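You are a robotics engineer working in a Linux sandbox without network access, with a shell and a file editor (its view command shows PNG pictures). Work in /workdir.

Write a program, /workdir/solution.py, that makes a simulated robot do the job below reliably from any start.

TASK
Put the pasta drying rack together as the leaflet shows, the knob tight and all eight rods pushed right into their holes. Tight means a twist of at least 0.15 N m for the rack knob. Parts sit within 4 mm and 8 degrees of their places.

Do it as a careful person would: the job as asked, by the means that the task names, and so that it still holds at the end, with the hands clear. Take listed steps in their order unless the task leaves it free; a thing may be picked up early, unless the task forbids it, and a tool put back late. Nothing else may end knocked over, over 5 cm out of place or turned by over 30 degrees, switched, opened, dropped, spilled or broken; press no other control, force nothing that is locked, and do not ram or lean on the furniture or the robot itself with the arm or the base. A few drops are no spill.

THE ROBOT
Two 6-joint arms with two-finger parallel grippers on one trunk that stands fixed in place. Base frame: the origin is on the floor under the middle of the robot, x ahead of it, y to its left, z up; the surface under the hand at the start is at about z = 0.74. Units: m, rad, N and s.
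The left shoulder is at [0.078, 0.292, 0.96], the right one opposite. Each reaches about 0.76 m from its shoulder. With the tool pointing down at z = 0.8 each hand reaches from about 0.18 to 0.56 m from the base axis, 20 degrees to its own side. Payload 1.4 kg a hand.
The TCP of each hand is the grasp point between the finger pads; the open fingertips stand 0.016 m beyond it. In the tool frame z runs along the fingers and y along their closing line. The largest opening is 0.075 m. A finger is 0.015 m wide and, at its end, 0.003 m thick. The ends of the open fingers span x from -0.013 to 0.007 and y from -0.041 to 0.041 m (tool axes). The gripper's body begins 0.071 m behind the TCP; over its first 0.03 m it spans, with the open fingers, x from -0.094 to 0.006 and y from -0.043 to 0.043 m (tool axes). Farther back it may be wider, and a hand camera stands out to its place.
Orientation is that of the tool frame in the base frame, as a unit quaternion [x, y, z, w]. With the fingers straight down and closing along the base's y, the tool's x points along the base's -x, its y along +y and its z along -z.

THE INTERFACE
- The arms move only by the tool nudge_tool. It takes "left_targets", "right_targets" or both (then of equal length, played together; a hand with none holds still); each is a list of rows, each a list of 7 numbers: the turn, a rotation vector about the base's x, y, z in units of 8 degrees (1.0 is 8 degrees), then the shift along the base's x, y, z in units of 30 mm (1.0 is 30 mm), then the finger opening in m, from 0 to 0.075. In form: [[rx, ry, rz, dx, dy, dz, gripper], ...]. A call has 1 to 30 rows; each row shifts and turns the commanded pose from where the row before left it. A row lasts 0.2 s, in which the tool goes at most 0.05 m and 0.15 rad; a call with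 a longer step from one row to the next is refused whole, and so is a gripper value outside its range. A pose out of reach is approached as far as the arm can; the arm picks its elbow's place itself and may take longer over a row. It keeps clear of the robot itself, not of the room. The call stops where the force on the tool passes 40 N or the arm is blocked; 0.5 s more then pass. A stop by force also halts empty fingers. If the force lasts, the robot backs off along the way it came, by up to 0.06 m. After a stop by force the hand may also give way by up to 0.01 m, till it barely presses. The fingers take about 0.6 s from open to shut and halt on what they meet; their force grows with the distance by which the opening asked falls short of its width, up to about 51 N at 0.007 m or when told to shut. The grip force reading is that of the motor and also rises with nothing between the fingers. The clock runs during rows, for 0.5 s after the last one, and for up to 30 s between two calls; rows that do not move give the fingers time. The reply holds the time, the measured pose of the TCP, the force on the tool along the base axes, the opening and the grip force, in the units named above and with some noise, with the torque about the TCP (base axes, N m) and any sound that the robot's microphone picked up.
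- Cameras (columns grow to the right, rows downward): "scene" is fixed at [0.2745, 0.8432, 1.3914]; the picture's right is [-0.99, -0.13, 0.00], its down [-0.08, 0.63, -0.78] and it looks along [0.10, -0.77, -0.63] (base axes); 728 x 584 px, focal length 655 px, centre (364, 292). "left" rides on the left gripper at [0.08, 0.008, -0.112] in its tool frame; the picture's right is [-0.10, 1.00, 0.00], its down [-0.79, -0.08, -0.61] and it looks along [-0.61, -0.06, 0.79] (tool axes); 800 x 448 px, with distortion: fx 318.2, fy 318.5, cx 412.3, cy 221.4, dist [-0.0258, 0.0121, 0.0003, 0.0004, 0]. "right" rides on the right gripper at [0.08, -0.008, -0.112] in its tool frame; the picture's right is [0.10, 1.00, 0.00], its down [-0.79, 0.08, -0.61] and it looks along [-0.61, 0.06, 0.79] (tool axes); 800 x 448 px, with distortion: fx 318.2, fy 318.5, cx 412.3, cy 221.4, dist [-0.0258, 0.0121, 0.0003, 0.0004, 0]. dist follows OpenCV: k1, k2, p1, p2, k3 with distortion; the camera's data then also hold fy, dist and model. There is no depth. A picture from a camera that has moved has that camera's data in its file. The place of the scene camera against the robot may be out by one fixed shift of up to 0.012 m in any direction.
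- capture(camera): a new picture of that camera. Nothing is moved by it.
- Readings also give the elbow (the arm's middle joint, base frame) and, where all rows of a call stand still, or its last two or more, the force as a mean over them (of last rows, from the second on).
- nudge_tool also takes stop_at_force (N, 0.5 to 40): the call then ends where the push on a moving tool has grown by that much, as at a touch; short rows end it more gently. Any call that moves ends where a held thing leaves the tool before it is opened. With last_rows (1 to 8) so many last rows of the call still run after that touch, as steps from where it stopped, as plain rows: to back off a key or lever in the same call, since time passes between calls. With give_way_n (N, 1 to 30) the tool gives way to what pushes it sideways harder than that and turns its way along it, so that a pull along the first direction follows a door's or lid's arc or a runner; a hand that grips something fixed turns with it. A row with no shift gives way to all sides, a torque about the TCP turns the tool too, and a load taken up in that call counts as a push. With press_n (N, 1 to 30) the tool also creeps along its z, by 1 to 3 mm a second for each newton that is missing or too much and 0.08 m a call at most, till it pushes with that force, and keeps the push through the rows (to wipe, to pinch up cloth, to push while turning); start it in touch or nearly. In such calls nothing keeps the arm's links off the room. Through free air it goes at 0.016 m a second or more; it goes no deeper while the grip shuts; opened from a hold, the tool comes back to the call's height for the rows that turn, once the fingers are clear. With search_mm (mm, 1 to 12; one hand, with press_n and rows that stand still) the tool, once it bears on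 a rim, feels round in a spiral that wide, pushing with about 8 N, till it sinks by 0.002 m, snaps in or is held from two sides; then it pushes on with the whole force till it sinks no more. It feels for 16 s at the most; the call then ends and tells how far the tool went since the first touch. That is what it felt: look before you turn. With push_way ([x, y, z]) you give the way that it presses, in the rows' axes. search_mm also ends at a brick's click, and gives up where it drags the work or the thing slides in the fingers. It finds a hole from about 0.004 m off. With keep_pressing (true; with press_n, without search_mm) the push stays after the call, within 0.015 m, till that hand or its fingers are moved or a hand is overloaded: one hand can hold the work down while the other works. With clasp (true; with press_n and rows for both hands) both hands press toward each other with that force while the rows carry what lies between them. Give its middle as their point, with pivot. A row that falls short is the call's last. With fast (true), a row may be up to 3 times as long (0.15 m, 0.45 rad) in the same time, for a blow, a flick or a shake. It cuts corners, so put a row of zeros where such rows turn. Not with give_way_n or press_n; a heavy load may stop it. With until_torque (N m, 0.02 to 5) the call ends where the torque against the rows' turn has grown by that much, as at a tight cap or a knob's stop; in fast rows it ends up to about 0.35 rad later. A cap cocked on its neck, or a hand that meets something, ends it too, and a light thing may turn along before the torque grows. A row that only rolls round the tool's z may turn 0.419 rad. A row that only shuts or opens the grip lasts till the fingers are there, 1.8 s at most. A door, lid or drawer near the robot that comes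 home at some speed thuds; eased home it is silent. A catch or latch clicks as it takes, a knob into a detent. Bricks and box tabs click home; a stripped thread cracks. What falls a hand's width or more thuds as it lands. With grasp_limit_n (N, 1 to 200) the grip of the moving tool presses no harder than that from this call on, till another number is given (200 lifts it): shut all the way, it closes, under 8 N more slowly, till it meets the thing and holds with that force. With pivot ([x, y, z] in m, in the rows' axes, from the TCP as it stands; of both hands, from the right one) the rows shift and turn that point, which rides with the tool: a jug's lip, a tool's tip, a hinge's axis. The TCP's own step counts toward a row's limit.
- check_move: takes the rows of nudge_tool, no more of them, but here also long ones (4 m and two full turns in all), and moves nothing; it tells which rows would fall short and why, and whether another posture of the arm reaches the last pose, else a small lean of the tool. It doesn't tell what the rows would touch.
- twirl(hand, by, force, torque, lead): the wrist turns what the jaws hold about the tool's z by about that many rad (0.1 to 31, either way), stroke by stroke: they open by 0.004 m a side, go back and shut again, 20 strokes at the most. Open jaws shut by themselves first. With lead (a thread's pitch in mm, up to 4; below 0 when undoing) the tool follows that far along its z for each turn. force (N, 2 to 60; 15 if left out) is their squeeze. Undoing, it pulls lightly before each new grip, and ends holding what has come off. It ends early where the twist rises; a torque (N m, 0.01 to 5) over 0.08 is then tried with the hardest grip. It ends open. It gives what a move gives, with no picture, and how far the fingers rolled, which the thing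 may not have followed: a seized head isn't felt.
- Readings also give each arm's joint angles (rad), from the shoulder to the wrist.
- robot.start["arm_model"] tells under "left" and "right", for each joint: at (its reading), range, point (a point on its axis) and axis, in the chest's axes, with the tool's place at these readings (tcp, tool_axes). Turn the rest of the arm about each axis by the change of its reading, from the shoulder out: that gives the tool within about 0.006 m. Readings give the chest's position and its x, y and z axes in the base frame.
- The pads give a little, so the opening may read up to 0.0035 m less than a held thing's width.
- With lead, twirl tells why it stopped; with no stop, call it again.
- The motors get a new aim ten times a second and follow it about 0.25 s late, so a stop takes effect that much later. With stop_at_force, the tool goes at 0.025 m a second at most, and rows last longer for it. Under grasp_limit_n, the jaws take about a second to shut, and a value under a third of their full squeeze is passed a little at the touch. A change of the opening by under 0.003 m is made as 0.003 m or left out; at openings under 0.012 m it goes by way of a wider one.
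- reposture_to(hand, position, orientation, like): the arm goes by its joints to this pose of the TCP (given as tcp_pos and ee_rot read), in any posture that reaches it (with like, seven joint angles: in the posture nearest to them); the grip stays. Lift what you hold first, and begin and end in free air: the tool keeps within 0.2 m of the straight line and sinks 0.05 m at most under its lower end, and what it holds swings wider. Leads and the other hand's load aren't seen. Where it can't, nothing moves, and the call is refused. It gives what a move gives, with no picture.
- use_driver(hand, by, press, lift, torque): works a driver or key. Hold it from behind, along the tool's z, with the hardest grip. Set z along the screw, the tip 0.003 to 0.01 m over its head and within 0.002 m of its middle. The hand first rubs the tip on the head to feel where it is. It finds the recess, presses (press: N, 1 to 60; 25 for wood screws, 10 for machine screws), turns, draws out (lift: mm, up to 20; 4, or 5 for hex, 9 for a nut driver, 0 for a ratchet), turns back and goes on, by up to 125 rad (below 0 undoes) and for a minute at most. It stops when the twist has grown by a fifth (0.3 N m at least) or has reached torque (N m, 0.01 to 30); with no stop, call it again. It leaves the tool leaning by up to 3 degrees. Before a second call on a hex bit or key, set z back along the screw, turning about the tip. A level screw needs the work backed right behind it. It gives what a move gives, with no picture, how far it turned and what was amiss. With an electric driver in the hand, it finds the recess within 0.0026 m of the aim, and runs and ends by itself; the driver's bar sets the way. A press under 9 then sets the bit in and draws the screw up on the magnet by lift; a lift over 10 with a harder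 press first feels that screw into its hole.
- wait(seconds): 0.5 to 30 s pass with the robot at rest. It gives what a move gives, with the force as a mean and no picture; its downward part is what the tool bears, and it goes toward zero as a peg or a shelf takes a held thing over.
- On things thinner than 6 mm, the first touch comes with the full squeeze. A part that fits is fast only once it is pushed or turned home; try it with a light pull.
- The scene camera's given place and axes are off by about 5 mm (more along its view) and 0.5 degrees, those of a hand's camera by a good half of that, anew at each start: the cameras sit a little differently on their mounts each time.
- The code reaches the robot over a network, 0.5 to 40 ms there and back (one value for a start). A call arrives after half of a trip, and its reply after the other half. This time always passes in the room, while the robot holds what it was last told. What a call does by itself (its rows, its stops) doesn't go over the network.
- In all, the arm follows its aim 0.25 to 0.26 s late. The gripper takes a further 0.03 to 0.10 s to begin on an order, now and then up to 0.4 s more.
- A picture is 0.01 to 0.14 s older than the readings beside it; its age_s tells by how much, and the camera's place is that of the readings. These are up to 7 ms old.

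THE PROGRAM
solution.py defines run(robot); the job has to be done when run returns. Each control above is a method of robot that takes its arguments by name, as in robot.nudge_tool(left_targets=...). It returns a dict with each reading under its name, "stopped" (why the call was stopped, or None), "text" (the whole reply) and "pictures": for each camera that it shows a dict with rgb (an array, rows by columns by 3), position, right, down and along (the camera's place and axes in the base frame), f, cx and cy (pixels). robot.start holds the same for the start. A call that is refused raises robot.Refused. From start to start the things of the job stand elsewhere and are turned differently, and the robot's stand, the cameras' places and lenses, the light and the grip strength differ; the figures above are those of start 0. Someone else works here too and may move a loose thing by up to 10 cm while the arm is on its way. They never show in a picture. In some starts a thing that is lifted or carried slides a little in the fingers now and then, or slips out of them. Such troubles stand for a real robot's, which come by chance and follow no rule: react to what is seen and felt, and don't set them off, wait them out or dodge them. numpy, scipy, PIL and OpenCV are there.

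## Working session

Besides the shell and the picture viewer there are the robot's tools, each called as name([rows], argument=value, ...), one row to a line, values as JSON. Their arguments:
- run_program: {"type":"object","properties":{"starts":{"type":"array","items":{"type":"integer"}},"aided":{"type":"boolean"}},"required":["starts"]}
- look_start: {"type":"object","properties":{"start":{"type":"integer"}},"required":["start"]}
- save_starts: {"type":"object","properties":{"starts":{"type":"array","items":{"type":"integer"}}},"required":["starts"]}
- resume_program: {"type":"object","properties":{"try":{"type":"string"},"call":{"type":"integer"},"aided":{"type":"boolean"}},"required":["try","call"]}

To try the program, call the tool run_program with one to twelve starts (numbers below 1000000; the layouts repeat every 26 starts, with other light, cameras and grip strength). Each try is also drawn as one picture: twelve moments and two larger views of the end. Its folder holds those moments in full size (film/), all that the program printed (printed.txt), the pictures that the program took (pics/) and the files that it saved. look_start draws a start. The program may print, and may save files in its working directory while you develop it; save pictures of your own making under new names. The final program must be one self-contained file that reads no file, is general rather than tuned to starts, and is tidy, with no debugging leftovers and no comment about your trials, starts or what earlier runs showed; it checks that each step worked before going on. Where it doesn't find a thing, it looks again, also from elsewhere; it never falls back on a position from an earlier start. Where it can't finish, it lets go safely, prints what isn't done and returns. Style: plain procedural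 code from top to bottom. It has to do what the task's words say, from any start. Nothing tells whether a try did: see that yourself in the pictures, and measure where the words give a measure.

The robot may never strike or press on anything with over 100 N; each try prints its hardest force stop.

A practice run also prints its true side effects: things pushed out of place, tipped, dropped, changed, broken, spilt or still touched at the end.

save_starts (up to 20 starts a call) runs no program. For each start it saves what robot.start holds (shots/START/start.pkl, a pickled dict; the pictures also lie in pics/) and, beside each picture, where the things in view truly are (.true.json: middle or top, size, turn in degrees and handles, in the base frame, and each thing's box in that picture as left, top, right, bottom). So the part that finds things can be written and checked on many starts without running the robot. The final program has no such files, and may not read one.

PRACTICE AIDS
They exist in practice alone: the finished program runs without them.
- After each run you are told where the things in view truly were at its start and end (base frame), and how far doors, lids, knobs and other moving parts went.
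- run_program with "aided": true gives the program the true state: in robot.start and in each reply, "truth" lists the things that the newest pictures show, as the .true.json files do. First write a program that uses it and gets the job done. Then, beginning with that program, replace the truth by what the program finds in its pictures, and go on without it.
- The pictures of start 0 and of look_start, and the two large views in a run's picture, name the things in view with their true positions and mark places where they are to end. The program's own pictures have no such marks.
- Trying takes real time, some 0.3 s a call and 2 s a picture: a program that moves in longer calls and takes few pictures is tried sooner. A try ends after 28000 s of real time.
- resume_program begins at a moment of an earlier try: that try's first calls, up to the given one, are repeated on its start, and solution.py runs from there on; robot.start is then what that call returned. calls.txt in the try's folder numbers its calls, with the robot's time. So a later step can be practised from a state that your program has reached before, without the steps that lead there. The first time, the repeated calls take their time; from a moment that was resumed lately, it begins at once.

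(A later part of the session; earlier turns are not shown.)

View /workdir/tmp/m.png

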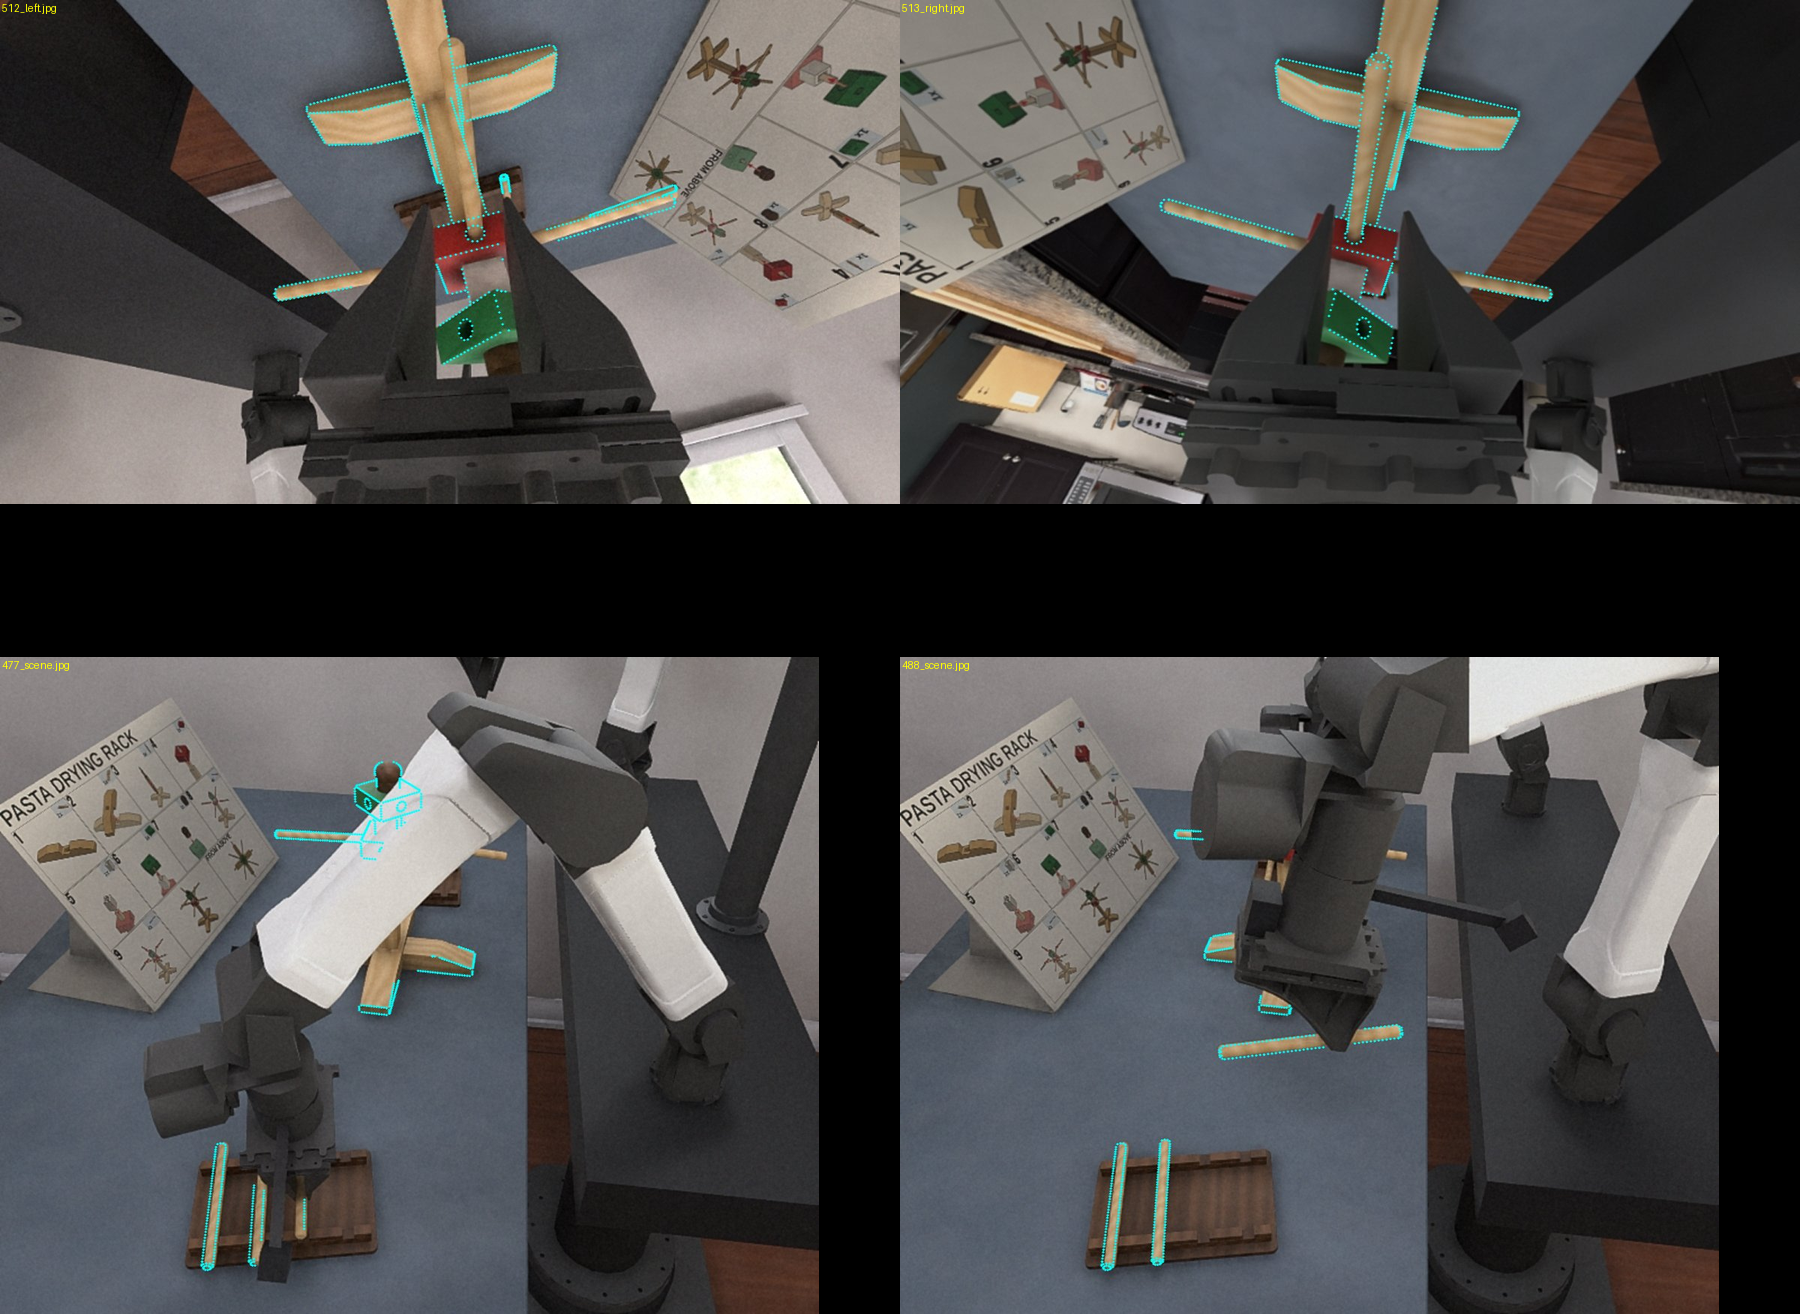

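```bash
cd /workdir; wc -l src/*.py; cat build.sh; cat src/head.py src/kin.py
```

```text
   434 src/belief.py
   155 src/dev.py
   185 src/finding.py
   426 src/handling.py
    12 src/head.py
   162 src/kin.py
   127 src/looking.py
   329 src/motion.py
   159 src/shapes.py
   528 src/task.py
   147 src/vision.py
    14 src/x1.py
     8 src/x2.py
  2686 total
#!/bin/bash
# build.sh            final program
# build.sh dev [ck]   with logging, optionally resuming from a checkpoint
cd /workdir/src; cat head.py kin.py shapes.py vision.py belief.py finding.py motion.py looking.py handling.py task.py > ../solution.py
if [ "$1" = dev ]; then cat dev.py >> ../solution.py; echo "RESUME = '${2:+/workdir/runs/$2}'" >> ../solution.py; [ -n "$3" ] && cat $3.py >> ../solution.py; fi
python3 -m py_compile ../solution.py && wc -l ../solution.py
"""Puts the pasta drying rack together as its leaflet shows."""

from functools import lru_cache
from itertools import product

import cv2
import numpy as np
from scipy.linalg import block_diag, eigh
from scipy.spatial import ConvexHull
from scipy.spatial.distance import cdist
from scipy.spatial.transform import Rotation

# ---------------------------------------------------------------- geometry

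UP = np.array([0.0, 0.0, 1.0])
SIDE = {"left": 1.0, "right": -1.0}
OTHER = {"left": "right", "right": "left"}


def unit(v):
    v = np.asarray(v, float)
    return v / max(np.linalg.norm(v), 1e-12)


def cross(a, b):
    return a[..., [1, 2, 0]] * b[..., [2, 0, 1]] - a[..., [2, 0, 1]] * b[..., [1, 2, 0]]


def turn(vec):
    return cv2.Rodrigues(np.asarray(vec, float))[0]


def turn_vector(R):
    return Rotation.from_matrix(R[:3, :3]).as_rotvec()


def about(axis, angle):
    """A turn about the x, y or z axis. Like the poses and the arms' kinematics, it also takes whole arrays."""
    R = np.zeros(np.shape(angle) + (3, 3))
    i, j = (axis + 1) % 3, (axis + 2) % 3
    R[..., axis, axis] = 1
    R[..., i, i] = R[..., j, j] = np.cos(angle)
    R[..., j, i] = np.sin(angle)
    R[..., i, j] = -R[..., j, i]
    return R


def rx(angle):
    return about(0, angle)


def ry(angle):
    return about(1, angle)


def rz(angle):
    return about(2, angle)


def pose(p=(0, 0, 0), R=np.eye(3)):
    T = np.zeros(max(np.shape(p)[:-1], R.shape[:-2], key=len) + (4, 4))
    T[..., :3, :3], T[..., :3, 3], T[..., 3, 3] = R, p, 1
    return T


def inv(T):
    return pose(-T[:3, :3].T @ T[:3, 3], T[:3, :3].T)


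def apply(T, points):
    return np.asarray(points, float) @ T[:3, :3].T + T[:3, 3]


def shifted(T, d):
    return pose(T[..., :3, 3] + d, T[..., :3, :3])


def backed(T, distance):
    return shifted(T, -distance * T[..., :3, 2])


def swung(T, centre, angle):
    """A pose turned about the upright line through a centre."""
    return pose(centre, rz(angle)) @ pose(-centre) @ T


def displaced(T, step):
    """A pose shifted and turned about its own origin, along the base's axes."""
    return pose(T[:3, 3] + step[:3], turn(step[3:]) @ T[:3, :3])


def step_between(A, B):
    return np.concatenate([B[:3, 3] - A[:3, 3], turn_vector(B[:3, :3] @ A[:3, :3].T)])


def wrap(a, period=2 * np.pi):
    return (a + period / 2) % period - period / 2


def tool_axes(heading, lean, roll=0.0):
    """Fingers leaning from straight down towards the heading, closing level."""
    return rz(heading) @ ry(-lean) @ np.diag([-1.0, 1.0, -1.0]) @ rz(roll)


# ---------------------------------------------------------------- the arms

LOW = np.array([-2.583, -1.535, 0.035, -1.535, 0.035, -2.059])
HIGH = np.array([3.019, 2.059, 3.054, 1.535, 3.106, 2.059])
UPPER_ARM, FOREARM, WRIST, HAND, HAND_OFFSET = 0.264, np.array([0.245, 0.06]), 0.074, 0.1663, 0.044
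STRAIGHT = np.arctan2(FOREARM[1], FOREARM[0])
FLANGE = np.array([[0.0, 0, 1], [0, 1, 0], [-1, 0, 0]])


def arm_base(hand):
    return np.array([0.06, 0.3 * SIDE[hand], 0.96])


def bearing(hand, point):
    return np.arctan2(point[1] - arm_base(hand)[1], point[0] - arm_base(hand)[0])


def chain(hand, q):
    """Points and axes of the six joints, and the tool's pose."""
    s, q = SIDE[hand], np.asarray(q)
    R = rz(-s * q[..., 0])
    points, axes = [arm_base(hand) + 0 * R[..., 0]], [-s * R[..., 2]]
    points.append(points[0] + 0.02 * R[..., 0])
    axes += [R[..., 1]] * 3
    R = R @ ry(q[..., 1])
    points.append(points[1] + UPPER_ARM * R[..., 2])
    R = R @ ry(q[..., 2] - np.pi / 2)
    points.append(points[2] + FOREARM[0] * R[..., 0] + FOREARM[1] * R[..., 2])
    R = R @ ry(q[..., 3])
    points.append(points[3] + WRIST * R[..., 0])
    axes.append(s * R[..., 2])
    R = R @ rz(s * (q[..., 4] - np.pi / 2))
    points.append(points[4])
    axes.append(-s * R[..., 0])
    R = R @ rx(-s * q[..., 5]) @ FLANGE
    return np.stack(points, -2), np.stack(axes, -2), pose(points[4] + HAND * R[..., 2] + HAND_OFFSET * R[..., 0], R)


def forward(hand, q):
    return chain(hand, q)[2]


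def jacobian(hand, q, point=(0, 0, 0)):
    """How a point that rides with the tool, and the tool's turn, follow the joints."""
    points, axes, T = chain(hand, q)
    return np.vstack([cross(axes, apply(T, point) - points).T, axes.T])


def limit_room(q):
    return np.minimum(q - LOW, HIGH - q).min(-1)


def solve_arm(hand, T):
    """Joint angles for a tool pose and the room (rad) left to the nearest limit; below 0: out of reach."""
    s = SIDE[hand]
    w = T[..., :3, 3] - HAND * T[..., :3, 2] - HAND_OFFSET * T[..., :3, 0] - arm_base(hand)
    swing = np.arctan2(w[..., 1], w[..., 0])
    M = rz(-swing) @ T[..., :3, :3] @ FLANGE.T
    pitch = np.arctan2(-M[..., 2, 0], M[..., 0, 0])
    yaw = np.arcsin(np.clip(M[..., 1, 0], -1, 1))
    roll = np.arctan2(-M[..., 1, 2], M[..., 1, 1])
    r = np.hypot(w[..., 0], w[..., 1]) - 0.02 - WRIST * np.cos(pitch)
    z = w[..., 2] + WRIST * np.sin(pitch)
    fore = np.linalg.norm(FOREARM)
    c = (r * r + z * z - UPPER_ARM ** 2 - fore ** 2) / (2 * UPPER_ARM * fore)
    bend = np.arccos(np.clip(c, -1, 1))
    shoulder = np.arctan2(r, z) - np.arctan2(fore * np.sin(bend), UPPER_ARM + fore * np.cos(bend))
    elbow = bend + STRAIGHT
    q = np.stack([-s * swing, shoulder, elbow, wrap(pitch - shoulder - elbow + np.pi / 2), np.pi / 2 + s * yaw, -s * roll], -1)
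    return q, np.minimum(limit_room(q), 3 * (1 - c))
```

```bash
cd /workdir; cat src/task.py
```

```text
# ---------------------------------------------------------------- the foot, the post and what goes on it

RIMS = {UPPER: [0.0105], POST: [0.0245], RED: [0.079, 0.055], SPACER: [0.0552, 0.031], GREEN: [0.0215], KNOB: [0.0092]}
OVER_RIM = 0.0065
UNDERSIDE = {UPPER: 0.014, POST: POST_END, RED: 0.012, SPACER: 0.017, GREEN: 0.012, KNOB: 0.016}
KNOB_STARTED = 0.0085


def blockers():
    """The loose parts that lie where the foot has to go."""
    lower_bar = part_boxes(LOWER, WORLD["site"])
    return [name for name in loose() if name != LOWER and clearance(name, where(name), lower_bar if name == UPPER else foot_boxes()) < 0.012]


def choose_site():
    """Picks the rack's place: within easy reach of both arms, with room to turn, and with few parts to clear away."""
    options, lower_bar = [], where(LOWER)[:3, 3]
    for x, y, yaw in product(np.arange(0.36, 0.56, 0.01), np.arange(-0.12, 0.121, 0.01), (np.pi / 4, -np.pi / 4)):
        WORLD["site"] = pose([x, y, TABLE + 0.014], rz(yaw))
        room = min(box_distance(WORLD["site"][:3, 3], fixture_boxes(), 0.2) - 0.02, x - WORLD["table"][0] + 0.005) - FOOT_RADIUS
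        cost = ((x - 0.41) / 0.05) ** 2 + (y / 0.045) ** 2 + 250 * max(-room, 0) + np.linalg.norm(lower_bar - WORLD["site"][:3, 3])
        options.append((cost + 0.7 * len(blockers()), WORLD["site"]))
    WORLD["site"] = min(options, key=lambda option: option[0])[1]


def out_of_reach_later():
    """The parts that can be got at now, but not once the rack stands."""
    names = [name for name in STACK[1:] if name in loose() and not can_take(name, job_of(name)["boxes"])]
    return [name for name in names if can_take(name, obstacles([name])) or name != POST and np.isfinite(plan_drawing(name)[0])]


def shake_rack(shift, tilt):
    """Adds doubt about the rack after a touch: its foot may have slid, and its post may lean in its loose seat."""
    loosen(LOWER, [shift, shift, 0, 0, 0, 8 * shift])
    if POST in WORLD["rack"]:
        loosen(POST, [0.0002, 0.0002, 0, tilt, tilt, 0.004], pose(apply(where(POST), [0, 0, -0.12])))


def off_seat(name):
    """How a part lies against its seat: sideways, in height and in angle."""
    step = step_between(nearest_turn(name, seat(name)), where(name))
    return np.hypot(step[0], step[1]), step[2], np.linalg.norm(step[3:])


def seated(name):
    aside, height, angle = off_seat(name)
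    return aside < 0.003 and abs(height) < (KNOB_STARTED if name == KNOB else 0.0025) and angle < (0.25 if name == KNOB else 0.11)


def join_rack(name):
    """From now on a part counts as being in its seat, with the little play that it has there."""
    if name != LOWER:
        under, T = SEAT[name][0], nearest_turn(name, seat(name))
        lift = np.clip(off_seat(name)[1], 0, KNOB_STARTED) if name == KNOB else 0
        put(name, inv(where(under)) @ shifted(T, lift * UP), [0.0002, 0.0002, 0.001 if name == KNOB else 0.0002, 0.002, 0.002, 0.025], under)
    WORLD["rack"].append(name)


def lay_lower_bar():
    set_down(LOWER, WORLD["site"])
    if np.linalg.norm((where(LOWER) - WORLD["site"])[:2, 3]) > 0.015:
        raise Setback("the %s has not come to lie at its site" % LOWER)
    join_rack(LOWER)


def fit_on(name):
    """Lowers a held part onto the rack, guided by both hands' cameras, and lets it go in its seat.

    Its rims are the heights over the seat below which it is past an edge that it can catch on."""
    hand, under, guides = carrier(name), SEAT[name][0], WORLD["rack"][2:] or list(WORLD["rack"])

    def aim(height):
        return tool_for(name, shifted(nearest_turn(name, seat(name)), height * UP))

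    def fine_aim(height):
        tip = apply(THINGS[name]["T"], -UNDERSIDE[name] * np.sign(where(name)[2, 2]) * UP)
        return aim(height), tip, allowing(0.0005, 0.0022, 0.014)

    def look_twice():
        if max(*look(OTHER[hand], [name, *guides])[1:], *check_hold(name, guides)) < AGREES:
            raise Setback("the %s is not where it was" % under)

    def line_up(height):
        go_straight(hand, aim(height), 0.2)
        for _ in range(3):
            look_twice()
            if fine_step(hand, *fine_aim(height))[0] < 1.4:
                break
            settle({hand: fine_aim(height)}, 3)

    def gets_past(rim):
        step = fine_step(hand, *fine_aim(rim - 0.005))[1]
        follow({hand: timed(hand, true_joints(hand) + [0 * step, step], 0.12)}, False)
        return off_seat(name)[1] < rim

    stand_back(OTHER[hand])
    shake_rack(0.002, 0.003)
    carry(name, job_of(name), guides)
    point = seat(name)[:3, 3] + (RIMS[name][0] + OVER_RIM - UNDERSIDE[name]) * UP
    watch(OTHER[hand], [name, GREEN if name == KNOB else under], point, reached(hand, [aim(0.0)]))
    look_twice()
    for rim in RIMS[name]:
        if rim == RIMS[name][0]:
            line_up(rim + OVER_RIM)
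        else:
            go_straight(hand, aim(rim + OVER_RIM), 0.12, False)
        for attempt in range(6):
            if attempt:
                shake_rack(0.002, 0.004)
                line_up(rim + OVER_RIM)
            if gets_past(rim):
                break
        else:
            raise Setback("the %s does not go on" % name)
    for height in np.linspace(off_seat(name)[1], 0.001, 1 + int(np.ceil(off_seat(name)[1] / 0.014)))[1:] if name != KNOB else ():
        go_straight(hand, aim(height), 0.12, False)
        if off_seat(name)[1] > height + 0.004:
            break
    let_go(name)
    shake_rack(0.002, 0.004)
    T = nearest_turn(name, seat(name))
    put(name, inv(where(under)) @ shifted(T, 0.007 * (name == KNOB) * UP), [0.001, 0.001, 0.004, 0.02, 0.02, 0.03], under)
    seen = max(look(camera, [name, *guides])[0] for camera in (OTHER[hand], hand))
    if seen < AGREES or not seated(name):
        forget(name)
        raise Setback("the %s does not sit in its place" % name)
    join_rack(name)


# ---------------------------------------------------------------- the knob

KNOB_OPENING, TWIST = 0.046, 0.5


def knob_arc(hand):
    """The cost, the lean and the headings of the widest clockwise stroke that a hand can make on the knob."""
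    centre, options = where(KNOB)[:3, 3], []
    for half, lean in product((52, 44, 36, 28), (48, 56, 40)):
        headings = bearing(hand, centre) + np.radians(np.linspace(half, -half, 15))
        cost = hold_costs(hand, KNOB_OPENING, knob_poses(np.radians(lean), headings), 0 * UP, obstacles([KNOB])).max()
        options.append((cost + (52 - half) / 6 + abs(lean - 48) / 16, np.radians(lean), headings))
    return min(options, key=lambda option: option[0])


def knob_poses(lean, headings):
    return pose(where(KNOB)[:3, 3] + 0.002 * UP, tool_axes(headings, lean))


def turning_hand():
    """The hand that can turn the knob best, with the lean and the headings of its stroke."""
    arcs = {hand: knob_arc(hand) for hand in SIDE}
    hand = min(SIDE, key=lambda hand: arcs[hand][0])
    if np.isinf(arcs[hand][0]):
        raise Setback("no hand can turn the %s" % KNOB)
    return hand, *arcs[hand][1:]


def hold_foot(hand, coming):
    """Takes the foot by the end of a bar, clear of the other arm's coming joint angles."""
    options = []
    for name, S, lean in product((LOWER, UPPER), symmetries(LOWER), (28, 35, 45, 52)):
        G = S @ pose([-0.08, 0, 0.004], tool_axes(0, np.radians(lean)))
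        cost = hold_costs(hand, 0.06, (where(name) @ G)[None], 0 * UP, obstacles([name]))[0]
        if np.isfinite(cost):
            apart = arm_gaps(hand, *arm_balls(hand, reached(hand, [where(name) @ G]), 0.06), coming)[0]
            options.append((cost + 100 * max(0.06 - apart, 0) + abs(lean - 45) / 20, name, G))
    if not options:
        raise Setback("the %s hand cannot hold the foot" % hand)
    take_hold(hand, *min(options, key=lambda option: option[0])[1:])


def check_knob(hand):
    """How high the knob stands over its seat."""
    shake_rack(0.003, 0.004)
    loosen(KNOB, [0.0002, 0.0002, 0.002, 0.003, 0.003, 0])
    if look(hand, [KNOB, GREEN, POST, SPACER])[0] < ABSENT:
        raise Setback("the %s is not on the post" % KNOB)
    return off_seat(KNOB)[1]


def tighten():
    """Screws the knob down stroke by stroke, while the other hand holds the foot."""
    hand, lean, headings = turning_hand()
    stand_back(hand)
    hold_foot(OTHER[hand], reached(hand, knob_poses(lean, headings)))
    shake_rack(0.002, 0.003)
    reach_for(hand, KNOB, inv(where(KNOB)) @ knob_poses(lean, headings[0]), KNOB_OPENING)
    for stroke in range(40):
        grip(hand, 0.0)
        if abs(ARMS[hand]["width"] - WIDTH[KNOB] + 0.001) > 0.004:
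            raise Setback("the fingers have missed the %s" % KNOB)
        stopped = follow({hand: rows_through(hand, knob_poses(lean, headings[1:]), 0.9)}, False, until_torque=TWIST)["stopped"]
        ARMS[hand]["opening"] = KNOB_OPENING
        T = tool_pose(hand)
        back = headings[wrap(headings - np.arctan2(T[1, 2], T[0, 2])) > -0.02][::-1]
        follow({hand: rows_through(hand, knob_poses(lean, back if len(back) else headings[:1]), 1.0)}, fingers_first=True)
        height = check_knob(hand) if stopped or stroke % 5 == 4 else None
        if stopped:
            break
    if not stopped or "torque" not in stopped or height > 0.002:
        raise Setback("the %s has not come tight" % KNOB)
    WORLD["tight"] = True
    grip(OTHER[hand], 0.06)
    back_off(SIDE)
    shake_rack(0.003, 0.003)
    look(OTHER[hand], [LOWER, UPPER, POST])


def turn_rack(angle):
    """Turns the whole rack clockwise by its knob, which only makes that tighter."""
    hand, lean, headings = turning_hand()
    stand_back(OTHER[hand])
    sweep = min(angle + 0.08, headings[0] - headings[-1])
    headings = headings.mean() + np.linspace(sweep / 2, -sweep / 2, 15)
    take_hold(hand, KNOB, inv(where(KNOB)) @ knob_poses(lean, headings[0]))
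    poses = knob_poses(lean, headings[1:])
    THINGS[LOWER]["T"] = swung(where(LOWER), where(KNOB)[:3, 3], 0.08 - sweep)
    shake_rack(0.005, 0.003)
    follow({hand: rows_through(hand, poses, 0.5)}, False)
    grip(hand, approach_opening(KNOB))
    back_off([hand])
    if min(look(hand, [GREEN, KNOB, POST, RED, SPACER])[:2]) < AGREES:
        raise Setback("the rack has not turned as it should")


# ---------------------------------------------------------------- the rods

def opposite(hole):
    return hole[0], (hole[1] + 2) % 4


def turn_needed(hole):
    """The clockwise angle that would bring a hole, or the one opposite, to face left."""
    out = -hole_pose(hole, 0)[:3, 2]
    return (np.arctan2(out[1], out[0]) - np.pi / 2 + 0.22) % np.pi - 0.22


def open_holes():
    """The holes still to be filled or pushed home, of the red hub first."""
    holes = [[(hub, side) for side in range(4) if (hub, side) not in WORLD["home"]] for hub in (RED, GREEN)]
    return holes[0] or holes[1]


def tip_in(rod, hole):
    """Where a rod's tip lies in a hole: across it, both ways, and in depth."""
    T = where(rod)
    mouth = hole_pose(hole, 0) @ pose([0, 0, ROD_HALF])
    return apply(inv(mouth), T[:3, 3] + ROD_HALF * np.sign(T[:3, 2] @ mouth[:3, 2]) * T[:3, 2])


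def choose_rod(hand):
    """The rod that a hand can best take to its hole; one that lies in the way of the foot goes first."""
    options = []
    for rod in [rod for rod in loose() if rod in RODS and rod not in WORLD["chosen"].values()]:
        cost = min(plan_transfer(rod, rod_job(rod, hand))[0], 20) - 10 * SIDE[hand] * np.clip(where(rod)[1, 3] - where(RED)[1, 3], -0.1, 0.1)
        options.append((cost - 30 * (clearance(rod, where(rod), foot_boxes(12)) < 0.005 and can_take(rod, obstacles([rod]))), rod))
    if not options:
        raise Setback("no rod is left for the %s hand" % hand)
    return min(options)[1]


def retake_rod(hand, hole):
    """Takes hold of a rod that sits in its hole."""
    rod = WORLD["holes"][hole]
    relabel(rod, where(rod) @ pose(R=rx(np.pi * (where(rod)[:3, 2] @ hole_pose(hole, 0)[:3, 2] < 0))))
    job = rod_job(rod, hand)
    costs, poses = grasp_costs(hand, rod, where(rod) @ symmetries(rod)[:36], job["way"] / 2, job["boxes"])
    best = np.argmin(costs + grasps(rod)[1])
    relabel(rod, poses[best])
    take_hold(hand, rod, grasps(rod)[0][best])
    take_over(hand, rod)
    del WORLD["holes"][hole]
    return rod


def push_pair():
    """Pushes two rods into opposite holes at once, so that each holds the rack against the other."""
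    pair = WORLD["pair"]

    def aim(hand, depth):
        return tool_for(rods[hand], nearest_turn(rods[hand], hole_pose(pair[hand], depth)))

    def depth_of(hand):
        return tip_in(rods[hand], pair[hand])[2]

    def look_at_tips(hands):
        if max(max(check_hold(rods[hand], [pair[hand][0], POST])) for hand in hands) < AGREES:
            raise Setback("the rack is not where it was")

    def push(force):
        paths = {hand: reached(hand, [aim(hand, depth_of(hand) + 0.001)] * 3) for hand in SIDE}
        follow(paths, False, {hand: np.append(force * hole_pose(pair[hand], 0)[:3, 2], np.zeros(3)) for hand in SIDE})

    rods = {hand: carried(hand)[0] for hand in SIDE if carried(hand)}
    outside = list(rods)
    shake_rack(0.002, 0.003)
    for hand in outside:
        carry(rods[hand], rod_job(rods[hand], hand), [pair[hand][0], POST])
    rods.update({hand: retake_rod(hand, pair[hand]) for hand in SIDE if hand not in outside})
    for attempt in range(5):
        if outside:
            follow({hand: straight_rows(hand, aim(hand, -0.005), 0.2) for hand in outside}, not attempt)
            shake_rack(0.001 * attempt, 0.002 + 0.003 * attempt)
            for _ in range(2):
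                look_at_tips(outside)
                settle({hand: (aim(hand, -0.004), apply(THINGS[rods[hand]]["T"], ROD_HALF * UP),
                               allowing(0.0005, 0.0015, 0.02, hole_pose(pair[hand], 0)[:3, 2])) for hand in outside})
            for depth in (0.004, 0.01):
                follow({hand: straight_rows(hand, aim(hand, depth), 0.1) for hand in outside}, False)
        for force in (2, 4, 6, 8):
            push(force)
        home = depth_of("left") + depth_of("right") > 2 * HOLE_DEPTH - 0.005
        push(2)
        if home:
            break
        shake_rack(0.005, 0.015)
        look_at_tips(SIDE)
        outside = [hand for hand in SIDE if depth_of(hand) < 0.008]
        follow({hand: [true_joints(hand)] * 2 for hand in SIDE}, False)
    else:
        raise Setback("a rod does not go into the %s" % pair["left"][0])
    for hand, rod in rods.items():
        if slipped_out(rod):
            raise Setback("a rod has slipped out of the fingers")
    for hand, rod in rods.items():
        ARMS[hand]["opening"] = approach_opening(rod)
        sit_in(rod, pair[hand], HOLE_DEPTH)
    WORLD["chosen"] = {}
    play({hand: [ARMS[hand]["aim"]] for hand in SIDE})
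    back_off(SIDE)
    shake_rack(0.004, 0.006)
    for hand, rod in rods.items():
        check_rods(hand, [rod])


def sit_in(rod, hole, depth):
    """From now on a rod counts as sitting in a hole, where it droops a little."""
    mouth = hole_pose(hole, 0) @ pose([0, 0, ROD_HALF + depth / 2])
    put(rod, inv(where(hole[0])) @ displaced(mouth, np.append(np.zeros(3), 0.055 * np.cross(mouth[:3, 2], UP))) @ pose([0, 0, depth / 2 - ROD_HALF]),
        np.zeros(6), hole[0])
    loosen(rod, [0.0003, 0.0003, 0.003, 0.025, 0.025, 0], mouth)
    WORLD["holes"][hole] = rod


def check_rods(camera, rods):
    """Measures rods in their holes, and notes which of them are right home."""
    holes = {rod: hole for hole, rod in WORLD["holes"].items()}
    for rod, score in zip(rods, look(camera, [*rods, RED, GREEN, POST])):
        if score < AGREES:
            forget(rod)
            raise Setback("a rod is not in its hole")
        WORLD["home"] = WORLD["home"] - {holes[rod]} | ({holes[rod]} if tip_in(rod, holes[rod])[2] > HOLE_DEPTH - 0.002 else set())


def work_on_rods():
    """Does one step towards filling the next two holes: turns the rack, fetches a rod, or pushes the pair home."""
    hole = min(open_holes(), key=turn_needed)
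    held = [name for hand in SIDE for name in carried(hand)]
    if turn_needed(hole) > (0.45 if held else 0.2):
        WORLD["chosen"] = {}
        return move_aside(held[0]) if held else turn_rack(turn_needed(hole))
    hole = hole if hole_pose(hole, 0)[1, 2] < 0 else opposite(hole)
    WORLD["pair"] = {"left": hole, "right": opposite(hole)}
    for hand in SIDE:
        if WORLD["pair"][hand] in WORLD["holes"]:
            WORLD["chosen"].pop(hand, None)
        elif WORLD["chosen"].get(hand) not in loose() + held:
            WORLD["chosen"][hand] = choose_rod(hand)
    for name in held:
        if name not in WORLD["chosen"].values() or not ready(name):
            return move_aside(name)
    waiting = [rod for rod in WORLD["chosen"].values() if rod not in held]
    return fetch(waiting[0]) if waiting else push_pair()


def inspect():
    """Looks the finished rack over from both sides."""
    for hand in SIDE:
        stand_back(OTHER[hand])
        rods = [rod for rod in RODS if SIDE[hand] * (where(rod)[1, 3] - where(RED)[1, 3] + 0.1 * (where(rod)[0, 3] - where(RED)[0, 3])) > 0]
        for rod in rods:
            loosen(rod, [0, 0, 0.002, 0, 0, 0], where(rod))
        watch(hand, rods, where(SPACER)[:3, 3] + [0, 0.05 * SIDE[hand], 0])
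        check_rods(hand, rods)
    WORLD["inspected"] = not open_holes()


# ---------------------------------------------------------------- the whole job

MOST_IDLE_STEPS = 30


def search_on_rack(pic):
    """Looks whether the part that is due, or a rod, has come to rest on the rack itself."""
    due = [name for name in STACK if name not in WORLD["rack"]]
    if due and due[0] in missing() and due[0] != LOWER:
        name = due[0]
        tries = [try_place(pic, name, shifted(seat(name), height * UP), [0.002, 0.002, 0.004, 0.05, 0.05, 0.1])
                 for height in np.arange(0, RIMS[name][0] + OVER_RIM, 0.007)]
        score, T = max(tries, key=lambda found: found[0])
        if score > 0.72:
            put(name, T, [0.002, 0.002, 0.003, 0.03, 0.03, 0.05])
            measure(pic, [name] + WORLD["rack"])
    for hole in WORLD["pair"].values() if not due else ():
        rods = [name for name in missing() if name in RODS]
        if rods and hole not in WORLD["holes"]:
            tries = [try_place(pic, rods[0], hole_pose(hole, depth), [0.003, 0.004, 0.004, 0.06, 0.06, 0.06]) for depth in (0.01, 0.018)]
            if max(score for score, _ in tries) > 0.75:
                sit_in(rods[0], hole, 0.015)
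                measure(pic, [rods[0], hole[0]])


def take_stock(pic):
    """Measures everything in a picture, and looks for the parts that are missing or that it does not show where they were."""
    scores = measure(pic, [name for name in known() if not carrier(name)])
    doubtful = {name: THINGS.pop(name) for name in loose() if scores.get(name, 1) < 0.45}
    if WORLD["rack"]:
        search_on_rack(pic)
    search_missing(pic, True)
    THINGS.update({name: thing for name, thing in doubtful.items() if name not in THINGS})


def find_missing():
    """Looks for lost parts from ever other places."""
    for index, hand in product(range(len(OVERVIEWS)), SIDE):
        T = overview_pose(hand, index)
        if missing() and gaps(hand, reached(hand, T), OPEN, obstacles(carried(hand)), load_balls(hand)) > 0.02:
            stand_back(OTHER[hand])
            travel(hand, T)
            take_stock(picture(hand))
            if missing():
                take_stock(picture("scene"))
    if missing():
        raise Setback("not found: %s" % ", ".join(missing()))


def get_clear():
    """After a setback, frees each hand from what it touches; a part that it still holds stays in it."""
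    for hand in SIDE:
        for name in carried(hand):
            if slipped_out(name):
                forget(name)
        near = gaps(hand, true_joints(hand), ARMS[hand]["width"], obstacles(carried(hand)), load_balls(hand)) < 0.012
        if near and carried(hand):
            go_straight(hand, shifted(tool_pose(hand), way_out(carried(hand)[0])), 0.2, False)
        elif near:
            grip(hand, min(OPEN, ARMS[hand]["width"] + 0.02))
            back_off([hand])
    if WORLD["rack"]:
        shake_rack(0.008, 0.004)
    for hand in SIDE:
        take_stock(picture(hand))


def next_step():
    """Does the next thing that the job needs."""
    take_stock(picture("scene"))
    find_missing()
    due = [name for name in STACK if name not in WORLD["rack"]]
    held = [name for hand in SIDE for name in carried(hand)]
    if due:
        name = due[0]
        first = (blockers() or out_of_reach_later()) if name in (LOWER, UPPER) and not held else []
        if held and held[0] != name:
            move_aside(held[0])
        elif name != LOWER and not held and seated(name):
            join_rack(name)
        elif first:
            move_aside(first[0]) if can_take(first[0], obstacles(first[:1])) else make_way(first[0])
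        elif ready(name):
            lay_lower_bar() if name == LOWER else fit_on(name)
        else:
            fetch(name)
    elif not WORLD["tight"]:
        tighten()
    elif open_holes():
        work_on_rods()
    else:
        inspect()


def give_up():
    """Puts down what the hands hold and says what is not done."""
    for hand in SIDE:
        try:
            get_clear()
            for name in carried(hand):
                move_aside(name)
        except (Setback, WORLD["robot"].Refused) as trouble:
            print("While putting things down:", trouble)
    left = ["the %s is not in place" % name for name in STACK if name not in WORLD["rack"]]
    left += ["the knob is not tight"] * (not WORLD["tight"]) + ["%d rods are not home" % (8 - len(WORLD["home"]))] * (len(WORLD["home"]) < 8)
    print("Not done:", "; ".join(left) or "the last look over the rack")


def run(robot):
    begin(robot)
    work(robot)


def work(robot):
    most_done, idle, shaken = 0, 0, False
    while not WORLD["inspected"] and idle < MOST_IDLE_STEPS:
        try:
            if WORLD["site"] is None:
                survey()
                choose_site()
            if shaken:
                get_clear()
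            next_step()
            shaken = False
        except (Setback, robot.Refused) as trouble:
            print("Setback:", trouble)
            shaken, WORLD["failures"] = True, WORLD["failures"] + 1
        done, idle = len(WORLD["rack"]) + len(WORLD["home"]) + WORLD["tight"], idle + 1
        if done > most_done:
            most_done, idle, WORLD["failures"] = done, 0, 0
    if WORLD["inspected"]:
        print("The rack is together, its knob tight and its eight rods home.")
    else:
        give_up()
    for hand in SIDE:
        try:
            stand_back(hand)
        except (Setback, robot.Refused) as trouble:
            print("While standing back:", trouble)
```

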